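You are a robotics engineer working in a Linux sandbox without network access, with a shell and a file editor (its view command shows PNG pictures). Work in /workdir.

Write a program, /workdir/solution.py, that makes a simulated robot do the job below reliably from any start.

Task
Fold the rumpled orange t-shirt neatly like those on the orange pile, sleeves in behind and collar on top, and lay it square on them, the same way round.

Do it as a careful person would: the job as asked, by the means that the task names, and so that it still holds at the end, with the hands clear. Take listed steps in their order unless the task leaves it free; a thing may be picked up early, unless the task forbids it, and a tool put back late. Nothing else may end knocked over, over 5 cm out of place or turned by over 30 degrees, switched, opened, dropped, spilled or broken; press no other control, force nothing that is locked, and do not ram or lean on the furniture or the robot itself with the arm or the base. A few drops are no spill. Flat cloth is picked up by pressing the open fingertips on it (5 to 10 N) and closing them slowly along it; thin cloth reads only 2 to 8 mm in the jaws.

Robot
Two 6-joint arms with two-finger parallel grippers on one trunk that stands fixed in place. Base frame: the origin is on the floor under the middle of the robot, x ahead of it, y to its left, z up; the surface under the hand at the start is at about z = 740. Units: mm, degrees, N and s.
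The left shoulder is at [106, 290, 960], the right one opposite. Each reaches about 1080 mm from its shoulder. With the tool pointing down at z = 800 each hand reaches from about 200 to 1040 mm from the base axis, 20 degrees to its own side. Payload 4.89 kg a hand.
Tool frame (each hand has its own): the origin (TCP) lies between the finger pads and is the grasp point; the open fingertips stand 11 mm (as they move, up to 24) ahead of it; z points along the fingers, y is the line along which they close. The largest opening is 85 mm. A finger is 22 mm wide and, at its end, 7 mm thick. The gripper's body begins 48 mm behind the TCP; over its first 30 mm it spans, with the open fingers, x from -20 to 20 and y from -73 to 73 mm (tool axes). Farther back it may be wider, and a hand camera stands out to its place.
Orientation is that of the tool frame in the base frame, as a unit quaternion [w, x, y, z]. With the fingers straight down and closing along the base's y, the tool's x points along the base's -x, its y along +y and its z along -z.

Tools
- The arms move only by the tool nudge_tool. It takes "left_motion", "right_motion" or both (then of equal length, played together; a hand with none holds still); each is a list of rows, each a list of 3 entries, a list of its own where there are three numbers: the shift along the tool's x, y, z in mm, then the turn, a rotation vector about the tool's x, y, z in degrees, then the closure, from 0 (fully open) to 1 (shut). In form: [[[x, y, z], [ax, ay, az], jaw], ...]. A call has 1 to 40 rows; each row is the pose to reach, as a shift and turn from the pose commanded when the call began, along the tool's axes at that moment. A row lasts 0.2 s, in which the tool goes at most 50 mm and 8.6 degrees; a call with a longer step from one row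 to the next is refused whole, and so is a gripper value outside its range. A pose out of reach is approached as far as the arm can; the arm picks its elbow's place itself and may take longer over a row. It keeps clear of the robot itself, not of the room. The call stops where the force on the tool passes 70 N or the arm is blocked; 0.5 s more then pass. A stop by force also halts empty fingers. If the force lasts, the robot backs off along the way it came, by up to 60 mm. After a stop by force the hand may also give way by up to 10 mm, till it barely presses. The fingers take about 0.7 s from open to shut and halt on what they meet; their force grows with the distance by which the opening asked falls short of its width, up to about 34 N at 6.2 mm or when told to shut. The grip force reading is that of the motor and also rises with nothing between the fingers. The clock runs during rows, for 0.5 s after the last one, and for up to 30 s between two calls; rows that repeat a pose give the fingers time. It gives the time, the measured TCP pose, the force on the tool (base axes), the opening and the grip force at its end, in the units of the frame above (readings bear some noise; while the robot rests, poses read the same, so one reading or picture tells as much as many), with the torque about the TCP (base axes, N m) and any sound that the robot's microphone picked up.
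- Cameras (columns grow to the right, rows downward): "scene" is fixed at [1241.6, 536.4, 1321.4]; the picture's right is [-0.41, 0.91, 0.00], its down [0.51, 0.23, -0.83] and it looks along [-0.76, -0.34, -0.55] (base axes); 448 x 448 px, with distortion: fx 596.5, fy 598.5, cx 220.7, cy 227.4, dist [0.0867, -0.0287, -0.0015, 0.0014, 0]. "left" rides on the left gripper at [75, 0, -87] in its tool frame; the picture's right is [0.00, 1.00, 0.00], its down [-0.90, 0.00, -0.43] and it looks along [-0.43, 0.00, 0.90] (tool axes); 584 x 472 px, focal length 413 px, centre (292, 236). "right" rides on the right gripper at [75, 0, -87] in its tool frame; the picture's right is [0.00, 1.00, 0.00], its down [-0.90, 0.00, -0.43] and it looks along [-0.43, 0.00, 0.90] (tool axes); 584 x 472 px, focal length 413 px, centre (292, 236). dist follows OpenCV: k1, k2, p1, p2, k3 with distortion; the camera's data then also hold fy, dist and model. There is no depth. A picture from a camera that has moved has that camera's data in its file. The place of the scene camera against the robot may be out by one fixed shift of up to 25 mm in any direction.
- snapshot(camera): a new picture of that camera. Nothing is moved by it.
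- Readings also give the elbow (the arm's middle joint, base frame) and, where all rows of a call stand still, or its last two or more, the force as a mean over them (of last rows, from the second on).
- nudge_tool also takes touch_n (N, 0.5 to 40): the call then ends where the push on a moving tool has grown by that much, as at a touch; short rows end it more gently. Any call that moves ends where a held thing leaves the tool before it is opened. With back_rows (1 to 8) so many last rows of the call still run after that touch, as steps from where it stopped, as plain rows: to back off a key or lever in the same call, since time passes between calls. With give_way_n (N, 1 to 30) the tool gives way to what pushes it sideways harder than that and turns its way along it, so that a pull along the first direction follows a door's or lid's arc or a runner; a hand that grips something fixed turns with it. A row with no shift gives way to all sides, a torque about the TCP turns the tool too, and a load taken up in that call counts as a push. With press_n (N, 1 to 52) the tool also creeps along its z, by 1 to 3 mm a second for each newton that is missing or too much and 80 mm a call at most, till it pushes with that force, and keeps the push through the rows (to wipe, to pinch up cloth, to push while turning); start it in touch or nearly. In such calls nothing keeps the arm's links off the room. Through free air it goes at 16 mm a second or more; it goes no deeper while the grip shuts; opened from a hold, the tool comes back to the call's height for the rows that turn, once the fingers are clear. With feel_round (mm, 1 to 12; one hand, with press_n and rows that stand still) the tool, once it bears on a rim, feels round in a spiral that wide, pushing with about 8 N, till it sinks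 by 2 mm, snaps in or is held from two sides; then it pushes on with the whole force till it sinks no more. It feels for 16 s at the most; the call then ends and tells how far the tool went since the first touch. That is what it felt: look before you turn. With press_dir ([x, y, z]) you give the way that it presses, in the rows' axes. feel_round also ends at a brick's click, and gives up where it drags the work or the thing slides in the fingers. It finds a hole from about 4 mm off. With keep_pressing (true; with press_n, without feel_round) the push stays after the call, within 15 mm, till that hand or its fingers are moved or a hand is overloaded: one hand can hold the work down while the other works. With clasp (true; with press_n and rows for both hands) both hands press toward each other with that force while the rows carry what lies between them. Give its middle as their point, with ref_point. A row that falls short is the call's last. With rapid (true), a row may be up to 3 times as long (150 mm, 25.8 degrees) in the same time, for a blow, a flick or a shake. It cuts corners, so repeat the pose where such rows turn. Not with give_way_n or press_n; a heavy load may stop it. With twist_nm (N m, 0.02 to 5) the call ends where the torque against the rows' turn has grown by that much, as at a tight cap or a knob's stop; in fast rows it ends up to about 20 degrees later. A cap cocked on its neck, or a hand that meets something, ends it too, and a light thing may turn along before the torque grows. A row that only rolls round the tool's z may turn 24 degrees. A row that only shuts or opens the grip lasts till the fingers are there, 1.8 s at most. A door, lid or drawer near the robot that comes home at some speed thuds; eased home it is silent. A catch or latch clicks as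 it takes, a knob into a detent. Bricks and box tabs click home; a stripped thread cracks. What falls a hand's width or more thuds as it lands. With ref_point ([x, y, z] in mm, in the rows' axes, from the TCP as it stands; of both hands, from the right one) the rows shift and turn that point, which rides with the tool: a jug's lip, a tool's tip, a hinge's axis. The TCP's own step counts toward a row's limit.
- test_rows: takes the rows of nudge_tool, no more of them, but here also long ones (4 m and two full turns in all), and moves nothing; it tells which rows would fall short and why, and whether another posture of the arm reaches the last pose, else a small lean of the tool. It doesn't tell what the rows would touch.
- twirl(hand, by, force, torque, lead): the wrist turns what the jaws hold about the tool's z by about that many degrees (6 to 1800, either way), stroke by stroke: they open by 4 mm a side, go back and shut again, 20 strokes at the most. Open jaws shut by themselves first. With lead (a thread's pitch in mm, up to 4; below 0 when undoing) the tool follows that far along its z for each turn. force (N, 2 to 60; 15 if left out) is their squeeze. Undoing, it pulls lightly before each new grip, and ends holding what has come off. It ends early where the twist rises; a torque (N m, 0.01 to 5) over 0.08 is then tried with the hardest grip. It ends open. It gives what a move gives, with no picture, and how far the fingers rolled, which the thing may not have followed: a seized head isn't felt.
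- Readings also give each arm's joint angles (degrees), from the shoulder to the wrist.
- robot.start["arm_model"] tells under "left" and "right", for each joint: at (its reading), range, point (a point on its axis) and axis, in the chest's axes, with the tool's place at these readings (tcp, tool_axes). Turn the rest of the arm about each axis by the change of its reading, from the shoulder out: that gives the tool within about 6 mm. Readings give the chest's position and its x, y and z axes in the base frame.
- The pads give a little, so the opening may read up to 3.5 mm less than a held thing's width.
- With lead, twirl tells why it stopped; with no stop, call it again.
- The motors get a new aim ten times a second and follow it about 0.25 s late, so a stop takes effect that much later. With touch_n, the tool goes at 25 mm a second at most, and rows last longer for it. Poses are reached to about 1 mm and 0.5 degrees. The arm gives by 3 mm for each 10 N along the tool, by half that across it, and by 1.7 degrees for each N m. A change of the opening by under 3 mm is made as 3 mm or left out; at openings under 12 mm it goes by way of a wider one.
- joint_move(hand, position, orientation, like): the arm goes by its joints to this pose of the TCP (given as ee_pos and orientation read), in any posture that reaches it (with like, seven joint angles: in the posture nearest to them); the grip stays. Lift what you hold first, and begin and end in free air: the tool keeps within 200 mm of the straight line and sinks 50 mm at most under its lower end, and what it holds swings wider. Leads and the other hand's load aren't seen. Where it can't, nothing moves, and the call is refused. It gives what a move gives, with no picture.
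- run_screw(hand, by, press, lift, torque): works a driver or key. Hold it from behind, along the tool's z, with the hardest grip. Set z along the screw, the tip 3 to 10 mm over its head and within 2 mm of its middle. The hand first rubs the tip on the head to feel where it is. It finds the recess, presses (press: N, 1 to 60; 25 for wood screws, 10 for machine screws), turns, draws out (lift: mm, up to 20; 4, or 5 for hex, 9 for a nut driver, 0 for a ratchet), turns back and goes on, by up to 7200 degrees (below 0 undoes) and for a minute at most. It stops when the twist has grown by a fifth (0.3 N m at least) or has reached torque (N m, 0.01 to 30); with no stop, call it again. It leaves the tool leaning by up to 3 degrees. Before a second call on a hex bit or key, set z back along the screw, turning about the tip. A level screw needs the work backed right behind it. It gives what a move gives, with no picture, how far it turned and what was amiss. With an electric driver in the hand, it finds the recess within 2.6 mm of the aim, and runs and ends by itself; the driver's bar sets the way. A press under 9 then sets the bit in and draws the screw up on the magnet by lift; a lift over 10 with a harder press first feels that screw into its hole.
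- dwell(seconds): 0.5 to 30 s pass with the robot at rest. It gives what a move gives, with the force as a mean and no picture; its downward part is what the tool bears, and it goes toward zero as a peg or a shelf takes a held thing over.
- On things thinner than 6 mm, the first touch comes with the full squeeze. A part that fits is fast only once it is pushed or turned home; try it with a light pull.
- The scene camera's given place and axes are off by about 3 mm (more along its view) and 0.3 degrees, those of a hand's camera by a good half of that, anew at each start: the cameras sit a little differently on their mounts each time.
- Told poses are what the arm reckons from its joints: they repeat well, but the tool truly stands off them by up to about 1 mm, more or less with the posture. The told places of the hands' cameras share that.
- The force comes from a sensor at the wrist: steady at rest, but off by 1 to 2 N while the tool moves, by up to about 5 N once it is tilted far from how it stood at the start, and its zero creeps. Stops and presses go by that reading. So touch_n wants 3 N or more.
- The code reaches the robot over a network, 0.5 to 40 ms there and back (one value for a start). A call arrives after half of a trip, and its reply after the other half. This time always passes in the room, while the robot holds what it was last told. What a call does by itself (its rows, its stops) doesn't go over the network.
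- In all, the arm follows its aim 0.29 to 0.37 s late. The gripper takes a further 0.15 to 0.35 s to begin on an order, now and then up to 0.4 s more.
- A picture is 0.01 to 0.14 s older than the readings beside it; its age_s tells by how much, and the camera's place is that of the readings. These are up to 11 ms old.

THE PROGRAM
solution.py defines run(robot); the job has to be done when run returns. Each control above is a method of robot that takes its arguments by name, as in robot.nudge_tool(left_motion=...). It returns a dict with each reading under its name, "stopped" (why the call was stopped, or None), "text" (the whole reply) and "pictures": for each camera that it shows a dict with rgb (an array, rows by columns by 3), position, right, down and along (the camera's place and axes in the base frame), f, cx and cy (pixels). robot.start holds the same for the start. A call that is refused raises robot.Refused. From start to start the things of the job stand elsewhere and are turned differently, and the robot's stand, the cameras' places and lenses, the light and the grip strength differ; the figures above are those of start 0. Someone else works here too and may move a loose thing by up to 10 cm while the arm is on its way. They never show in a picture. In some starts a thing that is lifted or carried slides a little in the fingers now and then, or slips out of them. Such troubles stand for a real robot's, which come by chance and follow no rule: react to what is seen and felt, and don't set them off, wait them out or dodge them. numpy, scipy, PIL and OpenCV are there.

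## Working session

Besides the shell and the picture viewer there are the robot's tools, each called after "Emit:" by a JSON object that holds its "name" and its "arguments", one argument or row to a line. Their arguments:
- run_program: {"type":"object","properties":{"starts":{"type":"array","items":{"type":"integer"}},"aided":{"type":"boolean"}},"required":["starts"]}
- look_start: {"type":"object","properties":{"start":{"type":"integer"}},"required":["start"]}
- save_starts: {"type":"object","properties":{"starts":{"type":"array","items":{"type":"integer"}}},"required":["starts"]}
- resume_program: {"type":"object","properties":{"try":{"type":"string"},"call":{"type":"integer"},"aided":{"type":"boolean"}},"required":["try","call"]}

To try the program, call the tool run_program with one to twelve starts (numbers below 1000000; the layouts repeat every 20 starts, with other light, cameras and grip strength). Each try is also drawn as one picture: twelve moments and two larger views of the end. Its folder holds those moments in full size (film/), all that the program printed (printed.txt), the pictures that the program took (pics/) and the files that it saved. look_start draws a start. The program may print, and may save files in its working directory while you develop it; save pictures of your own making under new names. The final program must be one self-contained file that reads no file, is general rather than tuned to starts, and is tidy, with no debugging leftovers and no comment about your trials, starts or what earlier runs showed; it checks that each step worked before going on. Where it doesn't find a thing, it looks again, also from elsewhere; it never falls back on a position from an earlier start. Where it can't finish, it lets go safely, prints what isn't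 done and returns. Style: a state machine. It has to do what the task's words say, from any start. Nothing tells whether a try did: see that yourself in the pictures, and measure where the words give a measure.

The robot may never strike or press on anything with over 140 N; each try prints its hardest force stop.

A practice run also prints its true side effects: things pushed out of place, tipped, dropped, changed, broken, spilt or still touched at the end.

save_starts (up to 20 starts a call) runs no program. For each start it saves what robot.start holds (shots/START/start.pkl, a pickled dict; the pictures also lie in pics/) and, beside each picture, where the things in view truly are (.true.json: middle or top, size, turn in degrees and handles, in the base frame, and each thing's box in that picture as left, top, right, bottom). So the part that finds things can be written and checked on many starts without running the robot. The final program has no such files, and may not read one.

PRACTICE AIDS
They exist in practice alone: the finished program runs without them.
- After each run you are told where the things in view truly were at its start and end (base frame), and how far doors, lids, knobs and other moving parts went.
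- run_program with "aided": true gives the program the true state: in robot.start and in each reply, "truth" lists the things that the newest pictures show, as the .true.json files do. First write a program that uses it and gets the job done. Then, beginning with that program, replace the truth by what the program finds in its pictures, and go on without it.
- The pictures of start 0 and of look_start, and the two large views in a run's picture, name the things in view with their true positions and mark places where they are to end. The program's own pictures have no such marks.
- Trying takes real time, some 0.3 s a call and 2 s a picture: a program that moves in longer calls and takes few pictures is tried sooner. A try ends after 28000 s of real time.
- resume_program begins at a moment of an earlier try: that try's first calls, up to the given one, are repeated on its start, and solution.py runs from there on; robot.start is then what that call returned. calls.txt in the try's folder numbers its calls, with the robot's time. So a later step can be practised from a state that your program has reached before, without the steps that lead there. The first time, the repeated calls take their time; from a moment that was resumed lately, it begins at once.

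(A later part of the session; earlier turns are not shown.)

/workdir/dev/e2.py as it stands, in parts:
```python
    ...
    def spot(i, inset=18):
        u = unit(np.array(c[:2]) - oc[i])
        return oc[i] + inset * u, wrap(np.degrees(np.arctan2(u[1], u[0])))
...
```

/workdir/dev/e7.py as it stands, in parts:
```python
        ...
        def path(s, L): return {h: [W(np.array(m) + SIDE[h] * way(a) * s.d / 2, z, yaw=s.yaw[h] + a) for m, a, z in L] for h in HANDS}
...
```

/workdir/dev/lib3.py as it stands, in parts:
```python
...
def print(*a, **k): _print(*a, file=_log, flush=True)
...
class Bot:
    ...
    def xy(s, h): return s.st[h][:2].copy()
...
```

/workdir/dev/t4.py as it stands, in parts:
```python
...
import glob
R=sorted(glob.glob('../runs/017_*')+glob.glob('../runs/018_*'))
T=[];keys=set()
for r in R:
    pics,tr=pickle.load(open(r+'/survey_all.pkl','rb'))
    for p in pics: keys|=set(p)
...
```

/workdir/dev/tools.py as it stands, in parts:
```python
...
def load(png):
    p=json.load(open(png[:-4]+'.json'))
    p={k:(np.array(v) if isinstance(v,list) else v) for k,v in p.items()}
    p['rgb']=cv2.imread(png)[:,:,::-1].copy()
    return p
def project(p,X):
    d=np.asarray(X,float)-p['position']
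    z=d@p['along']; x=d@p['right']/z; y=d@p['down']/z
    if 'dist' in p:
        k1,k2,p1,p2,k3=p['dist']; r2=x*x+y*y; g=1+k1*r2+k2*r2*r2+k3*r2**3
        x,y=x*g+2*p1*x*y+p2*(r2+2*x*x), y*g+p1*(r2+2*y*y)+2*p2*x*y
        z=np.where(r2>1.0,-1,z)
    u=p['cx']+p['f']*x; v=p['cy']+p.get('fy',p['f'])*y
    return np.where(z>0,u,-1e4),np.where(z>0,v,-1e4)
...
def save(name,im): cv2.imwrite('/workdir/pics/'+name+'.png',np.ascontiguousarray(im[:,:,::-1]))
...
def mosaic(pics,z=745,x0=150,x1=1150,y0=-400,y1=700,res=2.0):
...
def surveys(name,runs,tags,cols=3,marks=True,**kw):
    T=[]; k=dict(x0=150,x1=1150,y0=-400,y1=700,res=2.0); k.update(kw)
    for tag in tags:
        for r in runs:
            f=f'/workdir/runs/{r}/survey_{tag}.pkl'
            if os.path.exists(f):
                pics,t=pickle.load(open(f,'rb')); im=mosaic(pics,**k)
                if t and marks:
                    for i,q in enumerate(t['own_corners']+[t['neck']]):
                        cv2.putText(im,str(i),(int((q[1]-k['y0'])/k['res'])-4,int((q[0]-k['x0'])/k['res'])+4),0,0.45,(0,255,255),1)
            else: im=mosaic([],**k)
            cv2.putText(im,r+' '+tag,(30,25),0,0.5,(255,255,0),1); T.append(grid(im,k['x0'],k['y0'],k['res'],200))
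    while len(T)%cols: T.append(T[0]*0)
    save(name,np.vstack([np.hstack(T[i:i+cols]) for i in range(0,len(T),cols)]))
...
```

View /workdir/pics/piles.png

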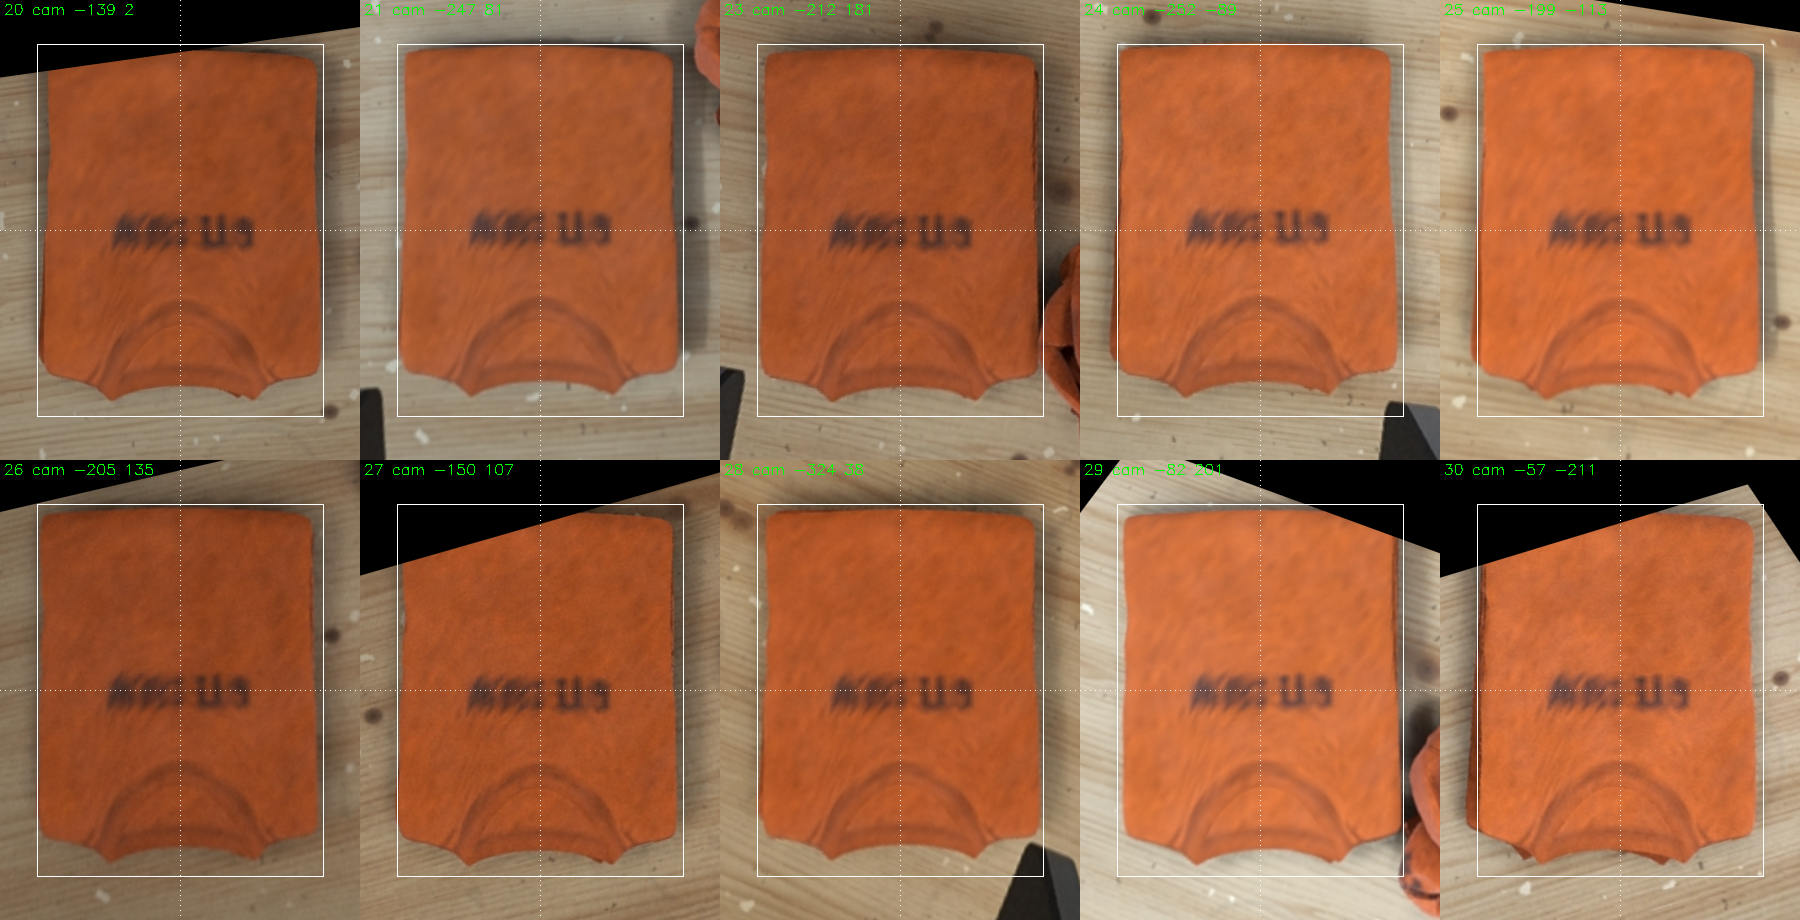

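```bash
mkdir -p /workdir/src; cd /workdir/src; cat > a_head.py <<'EOF'
"""Folds a rumpled t-shirt like those on the pile and lays it square on them.

The shirt is worked in five holds. After each the robot looks, and what it sees picks the next state:

  heap     one hand lifts a corner; the other takes the tail, and they spread the shirt along that diagonal
  spread   it is lifted by one side seam and laid out flat, face up
  flat     it is lifted across its middle and laid down with the hem behind the shoulders
  halved   it is lifted along one side and let down on the pile so that both sleeves go in behind
  stacked  the result is checked, and the pile is slid home if it had to be moved into reach

Units are mm, degrees, N and s, in the robot's base frame.
"""
import cv2
import numpy as np
from scipy import ndimage
from scipy.spatial.transform import Rotation

HANDS = ("left", "right")
SIDE = {"left": 1.0, "right": -1.0}
UP = np.array([0.0, 0.0, 1.0])
TABLE_Z = 740.0
PILE_Z = 779.0


class Trouble(Exception):
    """A step did not work; the hands are cleared and the robot looks again."""


class Impossible(Exception):
    """The job cannot be finished."""


# ---------------------------------------------------------------------------------------------- geometry

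def unit(v):
    v = np.asarray(v, float)
    return v / np.linalg.norm(v, axis=-1, keepdims=True)


def dot(a, b):
    return (a * b).sum(-1)


def bearing(v):
    return float(np.degrees(np.arctan2(v[1], v[0])))


def toward(degrees):
    return np.stack([np.cos(np.radians(degrees)), np.sin(np.radians(degrees))], -1)


def wrap(degrees, period=360):
    return (degrees + period / 2) % period - period / 2


class Frame:
    """A place and a pair of axes on the table. Calling it turns its own coordinates into the base frame's."""

    def __init__(self, origin, axes):
        self.origin = np.asarray(origin, float)
        self.axes = np.asarray(axes, float)

    @classmethod
    def at(cls, origin, heading, mirror=1):
        return cls(origin, [toward(heading), mirror * toward(heading + 90)])

    def __call__(self, points):
        return np.asarray(points, float) @ self.axes + self.origin

    def local(self, points):
        return (np.asarray(points, float) - self.origin) @ np.linalg.inv(self.axes)

    def shifted(self, by):
        return Frame(self.origin + by, self.axes)

    @property
    def heading(self):
        return bearing(self.axes[0])

    @property
    def mirror(self):
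        return np.sign(np.linalg.det(self.axes))

EOF
cat > c_vision.py <<'EOF'

# ---------------------------------------------------------------------------------------------- vision

def outline(*lines, step=10):
    """Points along polylines that have the cloth on their right, with the outward normal at each."""
    points, normals = [], []
    for line in lines:
        for a, b in zip(np.array(line[:-1], float), np.array(line[1:], float)):
            n = max(1, round(np.linalg.norm(b - a) / step))
            points += [a + (b - a) * (i + 0.5) / n for i in range(n)]
            normals += [toward(bearing(b - a) + 90)] * n
    return np.array(points), np.array(normals)


def both_sides(line):
    return line, [(u, -v) for u, v in reversed(line)]


# The shirt's own coordinates: u runs from the hem to the collar, v to the left of the middle line, face up.
HALF_WIDTH = 237
FOLD_U = 330
PRINT_U = 505
SHOULDER = [(622, 190), (660, 96), (680, 74), (664, 36), (660, 0)]
SPREAD = outline([(10, HALF_WIDTH), (400, HALF_WIDTH), (392, 295), (525, 345), (612, 200), (650, 110)])
FLAT = outline(*both_sides([(0, 0), (0, HALF_WIDTH), (380, HALF_WIDTH)]), *both_sides(SHOULDER))
HALVED = outline(*both_sides([(FOLD_U - 10, 0), (FOLD_U - 10, 200)]), *both_sides(SHOULDER), step=7)
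# A folded shirt, about its middle.
PILE_HALF = np.array([186.0, 143.0])
PILE_SIDE = [(-183, 0), (-181, 122), (-170, 135), (133, 141), (145, 126), (152, 88), (169, 72), (156, 35), (155, 0)]
PILE = outline(*both_sides(PILE_SIDE))
CORNERS = np.array([(-1, -1), (-1, 1), (1, 1), (1, -1)])

OPEN_FINGER = np.array([(0, 0.8), (0.17, 0.59), (0.27, 0.59), (0.29, 0.76), (0.21, 1), (0, 1)])
NARROW_FINGER = np.array([(0, 0.57), (0.5, 0.57), (0.5, 1), (0, 1)])


def project(picture, xy, z):
    d = np.concatenate([xy, np.full(xy.shape[:-1] + (1,), z)], -1).astype("f4") - np.float32(picture["position"])
    depth = np.maximum(d @ np.float32(picture["along"]), 1)
    return [np.float32(picture[centre] + picture["f"] * (d @ np.float32(picture[axis])) / depth)
            for centre, axis in (("cx", "right"), ("cy", "down"))]


def unhidden(picture, finger=OPEN_FINGER, pile=None):
    """Mask of the pixels that show neither the fingers nor the pile."""
    rows, columns = picture["rgb"].shape[:2]
    mask = np.zeros((rows, columns), "u1")
    mask[2:-2, 2:-2] = 1
    for shape in (finger, [1, 0] + finger * [-1, 1]):
        cv2.fillPoly(mask, [np.int32(shape * [columns, rows])], 0)
    if pile is not None:
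        corners = pile(CORNERS * (PILE_HALF + [12, 14]) + [4, -3])
        box = np.vstack([np.column_stack(project(picture, corners, z)) for z in (TABLE_Z, PILE_Z)])
        cv2.fillConvexPoly(mask, cv2.convexHull(np.int32(box.clip(-20000, 20000))), 0)
    return mask


class Chart:
    """The table from straight above at height z, pieced together from the most upright view of each spot."""

    CELL = 2.0
    ORIGIN = np.array([240.0, -1400.0])
    GRID = ORIGIN + CELL * np.stack(np.indices((520, 1300)), -1)
    ORANGE = 0.42

    def __init__(self, pictures, z=TABLE_Z + 6, pile=None, finger=OPEN_FINGER):
        shape = self.GRID.shape[:2]
        slant = np.full(shape, np.inf)
        colour = np.zeros(shape + (3,), "f4")
        bare = np.zeros(shape, bool)
        for picture in pictures:
            u, v = project(picture, self.GRID, z)
            eye = np.asarray(picture["position"])
            lean = np.linalg.norm(self.GRID - eye[:2], axis=-1) / (eye[2] - z)
            shown = (cv2.remap(unhidden(picture, finger, pile), u, v, cv2.INTER_NEAREST) > 0) & (lean < 1.3)
            smooth = cv2.GaussianBlur(picture["rgb"].astype("f4"), (0, 0), 0.8)
            logs = np.log(cv2.remap(smooth, u, v, cv2.INTER_LINEAR) + 4)
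            bare |= shown & (logs[..., 0] - logs[..., 1] < self.ORANGE) & (logs[..., 1] > np.log(55))
            better = shown & (lean < slant)
            slant[better], colour[better] = lean[better], logs[better]
        self.seen = np.isfinite(slant)
        self.redness = colour[..., 0] - colour[..., 1]
        self.warm = colour[..., 0] - colour[..., 2] > 0.17
        self.cloth = self.patches(self.redness > self.ORANGE)
        self.footprint = self.patches(self.cloth & ~bare)
        self.field = cv2.GaussianBlur(np.float32(np.where(self.cloth, 1, -1) * self.seen), (0, 0), 1)

    @classmethod
    def patches(cls, mask, least_area=2500):
        labels, _ = ndimage.label(ndimage.binary_fill_holes(ndimage.binary_opening(mask)))
        return (labels > 0) & (np.bincount(labels.ravel())[labels] * cls.CELL ** 2 > least_area)

    def sample(self, layer, points):
        cells = (np.asarray(points) - self.ORIGIN) / self.CELL
        return ndimage.map_coordinates(np.float32(layer), np.moveaxis(cells, -1, 0), order=1)

    def shirt(self, layer):
        """The largest patch of a layer, as points; empty if there is none."""
        labels, count = ndimage.label(layer)
        return self.GRID[labels == (np.bincount(labels.ravel())[1:].argmax() + 1 if count else -1)]

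    def table_edges(self, inside):
        """Near, left and right edges of the wooden top round a point on it, or as far as it was seen."""
        def run(strip, seen, start, step):
            wood = (strip & seen).sum(1) > 0.6 * np.maximum(seen.sum(1), 20)
            while 0 <= start + step < len(wood) and wood[start + step]:
                start += step
            return start

        top = self.warm | self.cloth
        row, column = np.int32((inside - self.ORIGIN) / self.CELL)
        band = slice(max(0, column - 150), column + 150)
        near = run(top[:, band], self.seen[:, band], row, -1)
        band = slice(near + 20, near + 220)
        left, right = (run(top[band].T, self.seen[band].T, column, step) for step in (1, -1))
        return self.ORIGIN[[0, 1, 1]] + self.CELL * np.array([near, left, right])

    def to_edge(self, points, directions, reach):
        """How far along each direction the cloth's edge lies; NaN where none is seen within reach."""
        steps = np.arange(-reach, reach + 1.0)
        field = self.sample(self.field, points[:, None] + steps[:, None] * directions[:, None])
        edge = (field[:, 4:-5] > 0) & (field[:, 5:-4] <= 0) & (field[:, 9:] < -0.5)
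        offsets = steps[4:-5] + 0.5
        return np.where(edge.any(1), offsets[np.where(edge, np.abs(offsets), np.inf).argmin(1)], np.nan)

    def search(self, shape, mirrors=(1,), keep=4):
        """The few poses at which an outline runs best between cloth and table."""
        cell = 8.0
        field = cv2.resize(self.field, None, fx=self.CELL / cell, fy=self.CELL / cell, interpolation=cv2.INTER_AREA)
        origin = self.ORIGIN + (cell - self.CELL) / 2
        points, normals = shape
        middle = (points.min(0) + points.max(0)) / 2
        size = int(np.linalg.norm(points - middle, axis=1).max() / cell) + 6
        found = []
        for mirror in mirrors:
            for heading in range(-180, 180, 5):
                turn = Frame.at((0, 0), heading, mirror)
                kernel = np.zeros((2 * size + 1, 2 * size + 1), "f4")
                for out in (-26, -12, 12, 26):
                    cells = np.rint(turn(points - middle + out * normals) / cell).astype(int) + size
                    np.add.at(kernel, tuple(cells.T), -np.sign(out))
                score = cv2.filter2D(field, -1, kernel, borderType=cv2.BORDER_CONSTANT)
                best = np.array(np.unravel_index(score.argmax(), score.shape))
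                found.append((score.max(), turn.shifted(origin + cell * best - turn(middle))))
        chosen = []
        for _, frame in sorted(found, key=lambda f: -f[0]):
            if all(frame.mirror != c.mirror or abs(wrap(frame.heading - c.heading)) > 25 for c in chosen):
                chosen.append(frame)
        return chosen[:keep]

    def refine(self, shape, frame, stiffness):
        """Bends a pose onto the cloth's edges. Returns it with the share of the outline that then fits."""
        points, normals = shape
        middle = points.mean(0)
        for reach in (50, 40, 30, 22, 16, 16, 16):
            out = unit(normals @ frame.axes)
            offset = self.to_edge(frame(points), out, reach + 5)
            weight = np.nan_to_num(1 / np.sqrt(1 + (4 * offset / reach) ** 2))
            (u, v), (nu, nv) = (points - middle).T, normals.T
            rows = np.column_stack([nu, nv, u * nv - v * nu, u * nu, v * nv, u * nv + v * nu]) * weight[:, None]
            metric = frame.axes @ frame.axes.T
            strain = np.array([metric[0, 0] - 1, metric[1, 1] - 1, metric[0, 1]]) / 2
            damping = np.diag([0.1, 0.1, 10, stiffness, stiffness, stiffness])
            wanted = np.r_[np.nan_to_num(offset) * weight, 0, 0, 0, -stiffness * strain]
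            du, dv, turn, su, sv, shear = np.linalg.lstsq(np.vstack([rows, damping]), wanted, rcond=None)[0]
            axes = np.array([[1 + su, shear + turn], [shear - turn, 1 + sv]]) @ frame.axes
            frame = Frame(frame(middle + [du, dv]) - middle @ axes, axes)
        offset = self.to_edge(frame(points), unit(normals @ frame.axes), 20)
        return frame, float(np.nan_to_num(1 / (1 + (offset / 9) ** 4)).mean())

    def fit(self, shape, stiffness, mirrors=(1,)):
        fits = [self.refine(shape, frame, stiffness) for frame in self.search(shape, mirrors)]
        return max(fits, key=lambda fit: fit[1])

    def lettering(self, frame, expected, within):
        """The middle of the chest print near an expected spot, in the frame's coordinates; None if it isn't seen."""
        half = np.array([30, 100])
        spots = expected + np.stack(np.mgrid[[slice(-r, r + 1, 2.0) for r in half + within]], -1)
        inside = self.sample(ndimage.binary_erosion(self.cloth, iterations=4), frame(spots)) > 0.9
        if not inside.any():
            return None
        redness = self.sample(self.redness, frame(spots))
        ink = inside & (redness < np.median(redness[inside]) - 0.14)
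        density = cv2.blur(np.float32(ink), (81, 21), borderType=cv2.BORDER_CONSTANT)
        if density.max() < 0.12:
            return None
        peak = spots[np.unravel_index(density.argmax(), density.shape)]
        letters = spots[ink & (np.abs(spots - peak) < half).all(-1)]
        return np.array([letters[:, 0].mean(), np.percentile(letters[:, 1], [2, 98]).mean()])

    def tips(self):
        """Points that stick out of the shirt's footprint, the sharpest first, each with its inward direction."""
        body = self.shirt(self.footprint)
        if not len(body):
            return []
        found = []
        for tip in cv2.convexHull(np.float32(body))[:, 0]:
            close = body[np.linalg.norm(body - tip, axis=1) < 50]
            around = tip + 16 * toward(np.arange(0, 360, 30))
            if self.sample(self.seen, around).min() > 0.5:
                found.append((len(close), tip, unit(close.mean(0) - tip)))
        chosen = []
        for _, tip, inward in sorted(found, key=lambda f: f[0]):
            if all(np.linalg.norm(tip - other) > 60 for other, _ in chosen):
                chosen.append((tip, inward))
        return chosen

EOF
cd ../dev; cat > vis.py <<'EOF'
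import sys,time,pickle,glob,os
exec(open('/workdir/src/a_head.py').read()+open('/workdir/src/c_vision.py').read())
import tools
def crop(ch,c,half=(200,200),scale=1.0,layer=None,pics=None,z=746):
    x0,y0=c[0]-half[0],c[1]-half[1]
    im=tools.mosaic(pics,z=z,x0=x0,x1=x0+2*half[0]-.01,y0=y0,y1=y0+2*half[1]-.01,res=1/scale)
    px=lambda p:(int(round((p[1]-y0)*scale)),int(round((p[0]-x0)*scale)))
    if layer is not None:
        for k in cv2.findContours(np.uint8(layer),cv2.RETR_LIST,cv2.CHAIN_APPROX_NONE)[0]:
            cv2.polylines(im,[np.int32([px(ch.GRID[r,c_]) for c_,r in k[:,0]])],True,(0,255,255),1)
    return im,px
def tile(name,T,cols):
    while len(T)%cols: T.append(T[0]*0)
    tools.save(name,np.vstack([np.hstack(T[i:i+cols]) for i in range(0,len(T),cols)]))
EOF
cat > t5.py <<'EOF'
exec(open('vis.py').read())
T=[]
for r in sorted(glob.glob('../runs/017_*')+glob.glob('../runs/018_*')):
    pics,tr=pickle.load(open(r+'/survey_all.pkl','rb')); t0=time.time()
    top=Chart(pics,775); fits=[top.refine(PILE,f,1e5) for f in top.search(PILE)]; pile,q=max(fits,key=lambda f:f[1])
    ch=Chart(pics); e=ch.table_edges(pile.origin); ch=Chart(pics,743,pile)
    P=[t for t in tr if 'yaw' in t]; sh=[t for t in tr if 'neck' in t][0]
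    err=(pile.local(P[0]['centre'][:2]).round(1),round(P[0]['yaw']+90-pile.heading,1)) if P else None
    tips=ch.tips(); oc=np.array(sh['own_corners'][0][:2])
    print(r[-2:],pile.origin.round(),round(pile.heading),[round(f[1],2) for f in fits],err,top.lettering(pile,np.zeros(2),30).round(),e,[int(np.linalg.norm(t-oc)) for t,_ in tips[:3]],round(time.time()-t0,1))
    im,px=crop(ch,sh['centre'],(180,180),.8,ch.footprint,pics)
    for i,(t,d) in enumerate(tips[:3]): cv2.putText(im,str(i),px(t),0,.5,(255,255,0)); cv2.line(im,px(t),px(t+15*d),(0,0,255),2)
    cv2.circle(im,px(oc),3,(0,255,0),1); T.append(im)
tile('tips',T,6)
EOF
python3 t5.py
```

```text
20 [722.  -2.] -9 [0.88, 0.75, 0.4, 0.35] (array([-0.1, -0.2]), 0.8) [2. 2.] [ 404.  994. -504.] [295, 12, 133] 3.0Traceback (most recent call last):
  File "/workdir/dev/t5.py", line 10, in <module>
    print(r[-2:],pile.origin.round(),round(pile.heading),[round(f[1],2) for f in fits],err,top.lettering(pile,np.zeros(2),30).round(),e,[int(np.linalg.norm(t-oc)) for t,_ in tips[:3]],round(time.time()-t0,1))
                                                                                           ^^^^^^^^^^^^^^^^^^^^^^^^^^^^^^^^^^^^^^^^
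AttributeError: 'NoneType' object has no attribute 'round'
```

View /workdir/pics/tips.png

```text
The path /workdir/pics/tips.png does not exist. Please provide a valid path.
```

```bash
cd /workdir/dev; sed -i 's/top.lettering(pile,np.zeros(2),30).round()/top.lettering(pile,np.zeros(2),30)/' t5.py; python3 t5.py
```

```text
20 [722.  -2.] -9 [0.88, 0.75, 0.4, 0.35] (array([-0.1, -0.2]), 0.8) [1.76744186 2.        ] [ 404.  994. -504.] [295, 12, 133] 2.7
21 [ 824. -235.] -3 [0.92, 0.8, 0.44, 0.4] (array([2.8, 5.9]), -0.4) None [ 308.  794. -698.] [267, 5, 133] 2.8
22 [ 732. -768.] -13 [0.97, 0.83, 0.36, 0.4] None None [  280.   346. -1152.] [21, 285, 129] 3.1
23 [ 573. -392.] 8 [0.86, 0.74, 0.36, 0.44] (array([-5.5,  6. ]), 2.5) [-2.86153846  7.        ] [ 282.  644. -848.] [21, 282, 129] 2.9
24 [ 821. -280.] 7 [0.98, 0.87, 0.4, 0.44] (array([3.3, 3.9]), 0.4) None [ 280.  848. -652.] [25, 268, 130] 2.8
25 [ 763. -270.] 8 [0.99, 0.86, 0.44, 0.4] (array([0.5, 1.7]), 0.8) None [ 308.  800. -702.] [13, 268, 129] 2.8
26 [ 755. -340.] -13 [0.94, 0.8, 0.36, 0.44] (array([-1.2,  5.4]), -0.2) None [ 280.  702. -804.] [9, 278, 125] 2.7
27 [ 702. -382.] -16 [0.88, 0.77, 0.39, 0.43] (array([-4.,  7.]), 0.4) [-0.88479263  4.        ] [ 310. 1062. -806.] [26, 292, 128] 2.6
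28 [ 644. -385.] 22 [0.94, 0.78, 0.36, 0.34] (array([-4.5, -0.1]), 0.3) None [ 284.  752. -794.] [280, 12, 127] 2.3
29 [ 732. -335.] 20 [0.98, 0.84, 0.38, 0.35] (array([-1.8,  1.2]), 0.2) None [ 404.  310. -798.] [15, 281, 128] 2.3
30 [ 701. -360.] -18 [0.94, 0.78, 0.4, 0.43] (array([-2. ,  5.5]), 1.3) None [ 280.  696. -796.] [10, 277, 131] 2.4
31 [ 844. -300.] -13 [0.91, 0.8, 0.37, 0.43] (array([-2.8,  4.5]), -0.3) None [ 358.  752. -752.] [20, 130, 285] 2.4
32 [ 668. -290.] 18 [0.94, 0.8, 0.39, 0.4] (array([0.4, 3.4]), 1.5) None [ 282.  798. -746.] [282, 21, 138] 2.4
33 [ 597. -378.] -5 [0.91, 0.77, 0.44, 0.39] (array([-5.9,  5.4]), 0.1) None [ 282.  700. -850.] [14, 283, 138] 2.7
34 [ 662. -798.] 16 [0.95, 0.84, 0.38, 0.4] (array([-1.2,  1.3]), 2.0) [0.51851852 1.        ] [  280.   298. -1196.] [25, 273, 132] 2.3
35 [ 934. -502.] -8 [0.87, 0.74, 0.43, 0.38] None None [ 386.  498. -996.] [297, 9, 238] 2.6
36 [ 794. -485.] -1 [0.98, 0.85, 0.44, 0.4] (array([0.1, 2.3]), 0.1) None [ 356.  640. -850.] [17, 286, 126] 2.4
37 [ 548. -391.] -4 [0.93, 0.79, 0.43, 0.44] (array([-2.7,  2.5]), 0.9) None [ 282.  700. -800.] [21, 275, 139] 2.9
38 [ 643. -446.] -15 [0.9, 0.78, 0.4, 0.44] (array([-3.2,  6.6]), 0.0) [-0.62727273  3.62      ] [ 310.  600. -902.] [10, 270, 128] 2.8
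39 [ 713. -288.] 18 [0.93, 0.8, 0.44, 0.38] (array([-0.5,  5.8]), -0.2) None [ 360.  744. -750.] [12, 273, 134] 2.8
40 [719.  -7.] -9 [0.85, 0.73, 0.42, 0.35] (array([2.3, 5.1]), 0.7) None [ 400.  994. -550.] [298, 15, 131] 2.8
42 [ 732. -766.] -14 [0.98, 0.86, 0.36, 0.4] None [0.42857143 1.        ] [  282.   346. -1150.] [22, 57, 285] 2.8
46 [ 751. -338.] -13 [0.96, 0.82, 0.36, 0.43] (array([3.3, 4.2]), 0.2) None [ 278.  700. -796.] [11, 274, 129] 2.7
58 [ 641. -446.] -15 [0.91, 0.78, 0.4, 0.44] (array([-0.6,  6.6]), 0.2) None [ 282.  598. -946.] [21, 279, 136] 2.4
```

View /workdir/pics/tips.png

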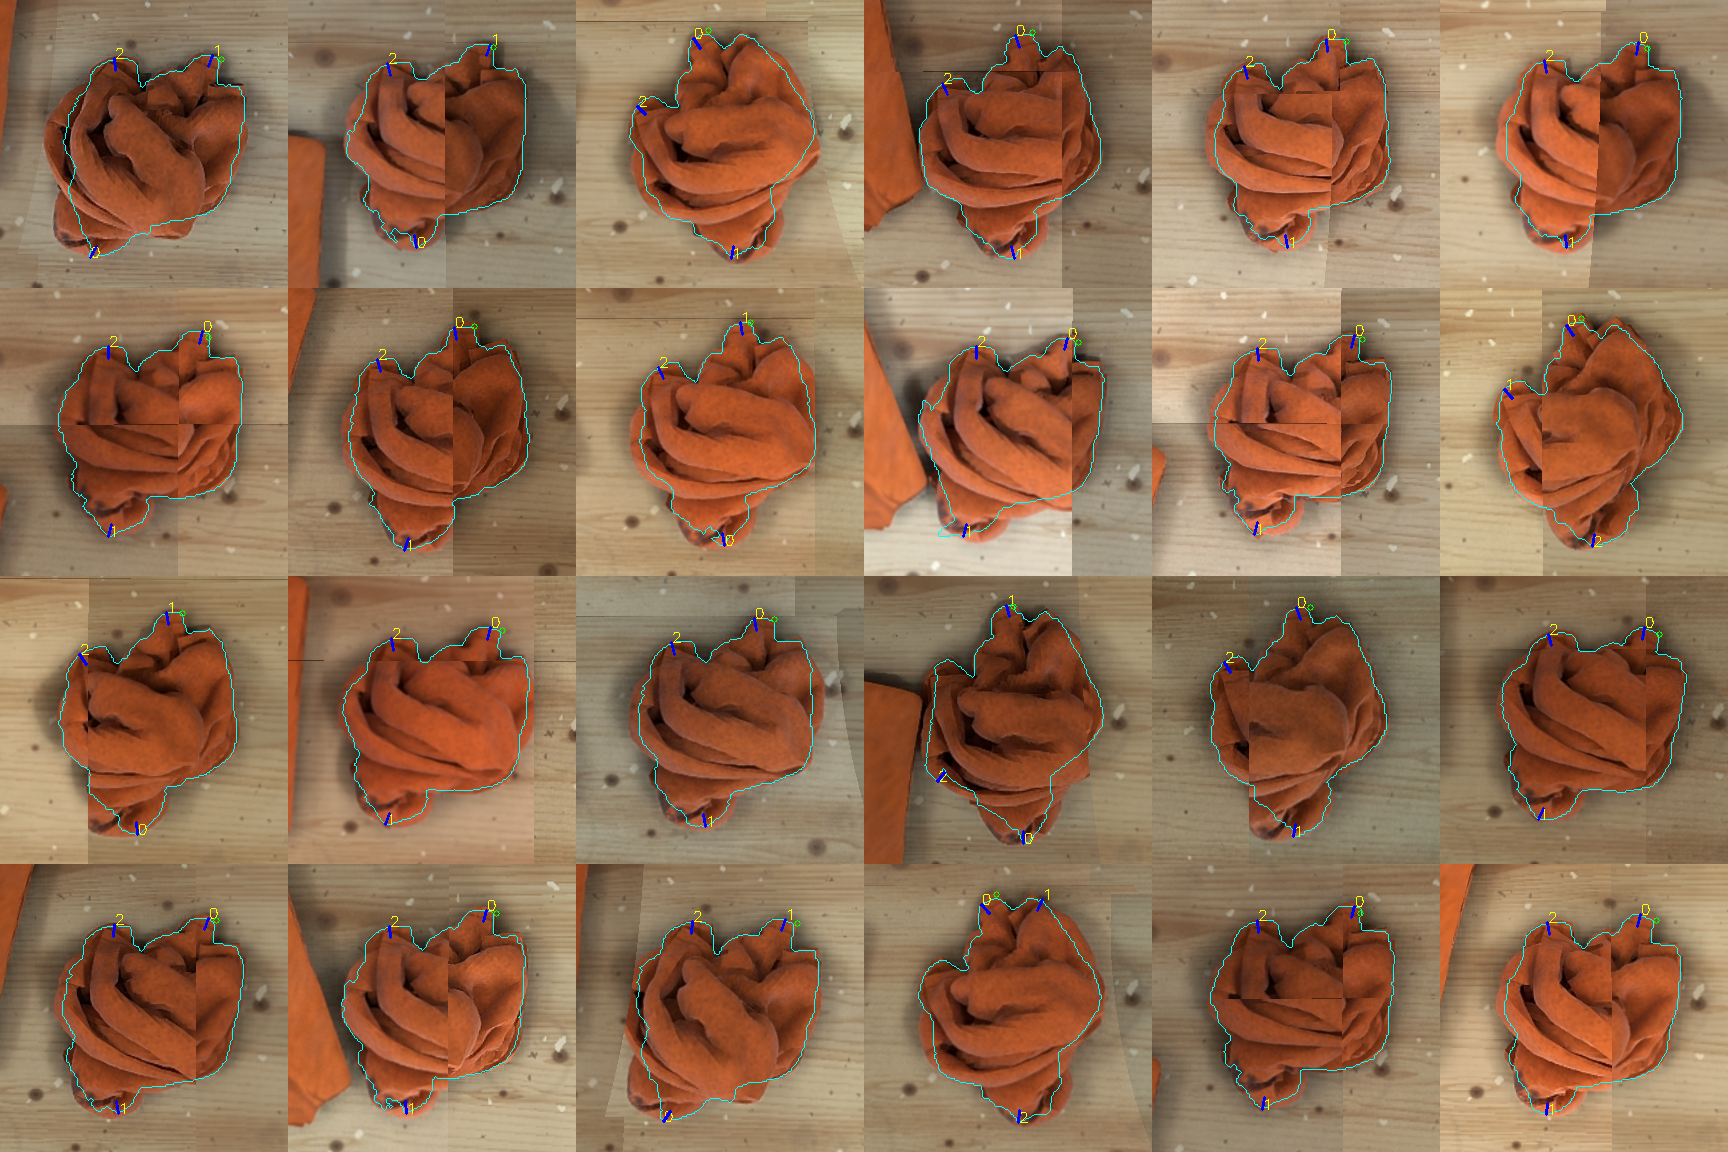

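```bash
cd /workdir/src; python3 - <<'EOF'
s=open('c_vision.py').read()
s=s.replace('''        colour = np.zeros(shape + (3,), "f4")
        bare = np.zeros(shape, bool)
''','''        bare = np.zeros(shape, bool)
        self.wood = np.zeros(shape, bool)
        self.redness = np.zeros(shape, "f4")
''')
s=s.replace('''            logs = np.log(cv2.remap(smooth, u, v, cv2.INTER_LINEAR) + 4)
            bare |= shown & (logs[..., 0] - logs[..., 1] < self.ORANGE) & (logs[..., 1] > np.log(55))
            better = shown & (lean < slant)
            slant[better], colour[better] = lean[better], logs[better]
        self.seen = np.isfinite(slant)
        self.redness = colour[..., 0] - colour[..., 1]
        self.warm = colour[..., 0] - colour[..., 2] > 0.17
''','''            red, green, blue = np.moveaxis(np.log(cv2.remap(smooth, u, v, cv2.INTER_LINEAR) + 4), -1, 0)
            plain = shown & (red - green < self.ORANGE)
            wood_tone = np.percentile((red - blue)[plain], 75) if plain.any() else 0
            bare |= plain & (green > np.log(55))
            better = shown & (lean < slant)
            slant[better] = lean[better]
            self.redness[better] = (red - green)[better]
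            self.wood[better] = (red - blue > wood_tone - 0.17)[better]
        self.seen = np.isfinite(slant)
''')
s=s.replace("top = self.warm | self.cloth","top = self.wood | self.cloth")
a=s.index('    def tips(self)')
s=s[:a]+'''    def tips(self):
        """Spots just inside what sticks out of the shirt's footprint, with their inward directions.

        Narrow tips on the robot's side come first: they are the likeliest to be a free corner within reach.
        """
        body = self.shirt(self.footprint)
        if not len(body):
            return []
        found = []
        for tip in cv2.convexHull(np.float32(body))[:, 0]:
            inward = unit(body.mean(0) - tip)
            depth, distance = (body - tip) @ inward, np.linalg.norm(body - tip, axis=1)
            end = (distance < 32) & (depth < depth[distance < 32].min() + 20)
            if self.sample(self.seen, tip + 16 * toward(np.arange(0, 360, 30))).min() > 0.5:
                found.append(((distance < 50).sum() - 120 * inward[0], body[end].mean(0) + 2 * inward, inward))
        chosen = []
        for _, spot, inward in sorted(found, key=lambda f: f[0]):
            if all(np.linalg.norm(spot - other) > 60 for other, _ in chosen):
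                chosen.append((spot, inward))
        return chosen

'''
open('c_vision.py','w').write(s)
EOF
cd ../dev; cat > t5.py <<'EOF'
exec(open('vis.py').read())
for r in sorted(glob.glob('../runs/017_*')+glob.glob('../runs/018_*')):
    pics,tr=pickle.load(open(r+'/survey_all.pkl','rb'))
    pile,q=Chart(pics,775).fit(PILE,1e5)
    e=Chart(pics).table_edges(pile.origin); ch=Chart(pics,743,pile)
    sh=[t for t in tr if 'neck' in t][0]; oc=np.array(sh['own_corners'][0][:2]); F=Frame.at(oc,bearing(sh['centre'][:2]-oc))
    print(r[-2:],np.r_[pile.origin,pile.heading].round(),e,[F.local(t).round().tolist() for t,_ in ch.tips()[:2]])
EOF
python3 t5.py
cat > t6.py <<'EOF'
exec(open('vis.py').read())
PILES={6:(755,-335,-103),13:(592,-372,-95),18:(642,-439,-105),10:(701,-354,-107),17:(545,-388,-93),19:(711,-283,-72)}
T=[]
for tag,pat in (('diag','007_*'),('diag','012_*'),('diag','015_*'),('side','012_*'),('flat','015_*'),('half','015_*')):
  for r in sorted(glob.glob('../runs/'+pat)):
    if not os.path.exists(r+f'/survey_{tag}.pkl'): continue
    pics,tr=pickle.load(open(r+f'/survey_{tag}.pkl','rb')); k=int(r.split('start')[1]); pile=Frame.at(PILES[k][:2],PILES[k][2]+90)
    ch=Chart(pics,pile=pile)
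    fits={'diag':ch.fit(SPREAD,400,(1,-1)),'flat':ch.fit(FLAT,400),'half':ch.fit(HALVED,400)}
    name={'side':'flat'}.get(tag,tag); f,q=fits[name]; shape={'diag':SPREAD,'flat':FLAT,'half':HALVED}[name]
    L=ch.lettering(f,np.array([PRINT_U,0]),70)
    print(r[8:],tag,{a:round(b[1],2) for a,b in fits.items()},round(f.heading),f.mirror,np.linalg.norm(f.axes,axis=1).round(2),round(unit(f.axes[0])@unit(f.axes[1]),2),None if L is None else L.round())
    im,px=crop(ch,f([340,60]),(340,400),.45,None,pics)
    for p in f(shape[0]): cv2.circle(im,px(p),1,(0,255,255),-1)
    if L is not None: cv2.circle(im,px(f(L)),3,(0,255,0),-1)
    cv2.putText(im,r[8:]+' '+tag,(3,14),0,.45,(255,255,0)); T.append(im)
tile('fits',T,5)
EOF
python3 t6.py
```

```text
20 [722.  -2.  -9.] [ 404.  996. -502.] [[16.0, -8.0], [99.0, -91.0]]
21 [ 824. -235.   -3.] [ 308.  796. -700.] [[13.0, -8.0], [97.0, -93.0]]
22 [ 732. -768.  -13.] [  280.   346. -1150.] [[17.0, -9.0], [95.0, -91.0]]
23 [ 573. -392.    8.] [ 282.  644. -848.] [[17.0, -9.0], [98.0, -91.0]]
24 [ 821. -280.    7.] [ 280.  848. -652.] [[15.0, -10.0], [95.0, -93.0]]
25 [ 763. -270.    8.] [ 308.  800. -700.] [[12.0, -9.0], [95.0, -92.0]]
26 [ 755. -340.  -13.] [ 280.  700. -802.] [[11.0, -9.0], [92.0, -92.0]]
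27 [ 702. -382.  -16.] [ 312.  700. -802.] [[17.0, -10.0], [96.0, -92.0]]
28 [ 644. -385.   22.] [ 284.  750. -746.] [[16.0, -6.0], [96.0, -89.0]]
29 [ 732. -335.   20.] [ 384.  696. -800.] [[16.0, -10.0], [94.0, -92.0]]
30 [ 701. -360.  -18.] [ 280.  696. -796.] [[15.0, -10.0], [96.0, -93.0]]
31 [ 844. -300.  -13.] [ 360.  750. -750.] [[18.0, -8.0], [97.0, -89.0]]
32 [ 668. -290.   18.] [ 310.  796. -702.] [[15.0, -10.0], [94.0, -91.0]]
33 [ 597. -378.   -5.] [ 282.  698. -804.] [[18.0, -9.0], [103.0, -93.0]]
34 [ 662. -798.   16.] [  280.   298. -1196.] [[17.0, -9.0], [95.0, -90.0]]
35 [ 934. -502.   -8.] [ 402.  496. -996.] [[13.0, -7.0], [281.0, 29.0]]
36 [ 794. -485.   -1.] [ 356.  642. -848.] [[15.0, -13.0], [93.0, -92.0]]
37 [ 548. -391.   -4.] [ 282.  698. -798.] [[15.0, -10.0], [94.0, -92.0]]
38 [ 643. -446.  -15.] [ 312.  600. -900.] [[17.0, -8.0], [97.0, -90.0]]
39 [ 713. -288.   18.] [ 360.  744. -750.] [[16.0, -11.0], [99.0, -95.0]]
40 [719.  -7.  -9.] [ 402.  994. -504.] [[18.0, -10.0], [97.0, -92.0]]
42 [ 732. -766.  -14.] [  282.   346. -1148.] [[18.0, -8.0], [95.0, -88.0]]
46 [ 751. -338.  -13.] [ 278.  698. -794.] [[9.0, -10.0], [91.0, -95.0]]
58 [ 641. -446.  -15.] [ 308.  596. -898.] [[18.0, -12.0], [99.0, -95.0]]
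007_start10 diag {'diag': 0.99, 'flat': 0.48, 'half': 0.52} -40 1.0 [0.99 1.  ] 0.04 [509. -10.]
007_start13 diag {'diag': 0.94, 'flat': 0.49, 'half': 0.54} -43 1.0 [1.01 1.01] 0.01 [502. -13.]
007_start17 diag {'diag': 0.95, 'flat': 0.49, 'half': 0.54} -42 1.0 [1.01 1.01] 0.0 [496. -13.]
007_start18 diag {'diag': 0.97, 'flat': 0.4, 'half': 0.52} -43 1.0 [0.99 1.  ] 0.04 [503. -16.]
007_start19 diag {'diag': 0.87, 'flat': 0.42, 'half': 0.51} -44 1.0 [1.01 1.01] 0.01 [502.  -9.]
007_start6 diag {'diag': 0.98, 'flat': 0.48, 'half': 0.52} -38 1.0 [1. 1.] 0.03 [501. -15.]
012_start10 diag {'diag': 0.98, 'flat': 0.47, 'half': 0.52} -38 1.0 [1. 1.] 0.03 [501. -11.]
012_start17 diag {'diag': 0.9, 'flat': 0.48, 'half': 0.52} -43 1.0 [1.01 1.01] 0.0 [497. -11.]
012_start18 diag {'diag': 0.98, 'flat': 0.42, 'half': 0.52} -41 1.0 [0.99 0.99] 0.02 [501. -14.]
012_start19 diag {'diag': 0.96, 'flat': 0.49, 'half': 0.54} -44 1.0 [1.   1.01] 0.03 [511. -10.]
012_start6 diag {'diag': 0.96, 'flat': 0.46, 'half': 0.53} -40 1.0 [1.   1.01] 0.03 [506. -13.]
015_start10 diag {'diag': 0.97, 'flat': 0.49, 'half': 0.52} -37 1.0 [1. 1.] 0.02 [503.  -5.]
015_start17 diag {'diag': 0.91, 'flat': 0.49, 'half': 0.53} -42 1.0 [1.01 1.  ] -0.01 [499. -10.]
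015_start18 diag {'diag': 0.96, 'flat': 0.45, 'half': 0.59} -42 1.0 [0.99 1.  ] 0.02 [498. -11.]
015_start19 diag {'diag': 0.98, 'flat': 0.5, 'half': 0.55} -43 1.0 [1. 1.] 0.01 [502. -11.]
015_start6 diag {'diag': 0.97, 'flat': 0.49, 'half': 0.55} -39 1.0 [1.   1.01] 0.02 [498.  -7.]
012_start10 side {'diag': 0.46, 'flat': 0.47, 'half': 0.51} -82 1.0 [1.01 0.99] -0.0 [499.  -4.]
012_start17 side {'diag': 0.45, 'flat': 0.43, 'half': 0.51} -83 1.0 [1.   0.99] 0.0 [494. -10.]
012_start18 side {'diag': 0.52, 'flat': 0.51, 'half': 0.49} -83 1.0 [1.01 0.97] -0.03 [495.   7.]
012_start19 side {'diag': 0.46, 'flat': 0.52, 'half': 0.51} -84 1.0 [1.01 0.98] -0.03 [496.   6.]
012_start6 side {'diag': 0.4, 'flat': 0.49, 'half': 0.51} -84 1.0 [1.01 0.99] -0.02 [492.   1.]
015_start18 flat {'diag': 0.68, 'flat': 0.97, 'half': 0.5} -91 1.0 [0.99 0.98] -0.01 [503.   9.]
015_start6 flat {'diag': 0.65, 'flat': 0.84, 'half': 0.5} -94 1.0 [0.99 0.98] -0.05 [498.   5.]
015_start17 half {'diag': 0.45, 'flat': 0.38, 'half': 0.62} -69 1.0 [1.04 1.01] -0.0 [500. -23.]
015_start18 half {'diag': 0.46, 'flat': 0.41, 'half': 0.99} -69 1.0 [1.04 1.01] 0.01 [505.  11.]
015_start19 half {'diag': 0.51, 'flat': 0.36, 'half': 0.64} -68 1.0 [1.05 1.  ] 0.0 [503.  30.]
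015_start6 half {'diag': 0.52, 'flat': 0.4, 'half': 0.97} -69 1.0 [1.   1.01] -0.0 [507.   3.]
```

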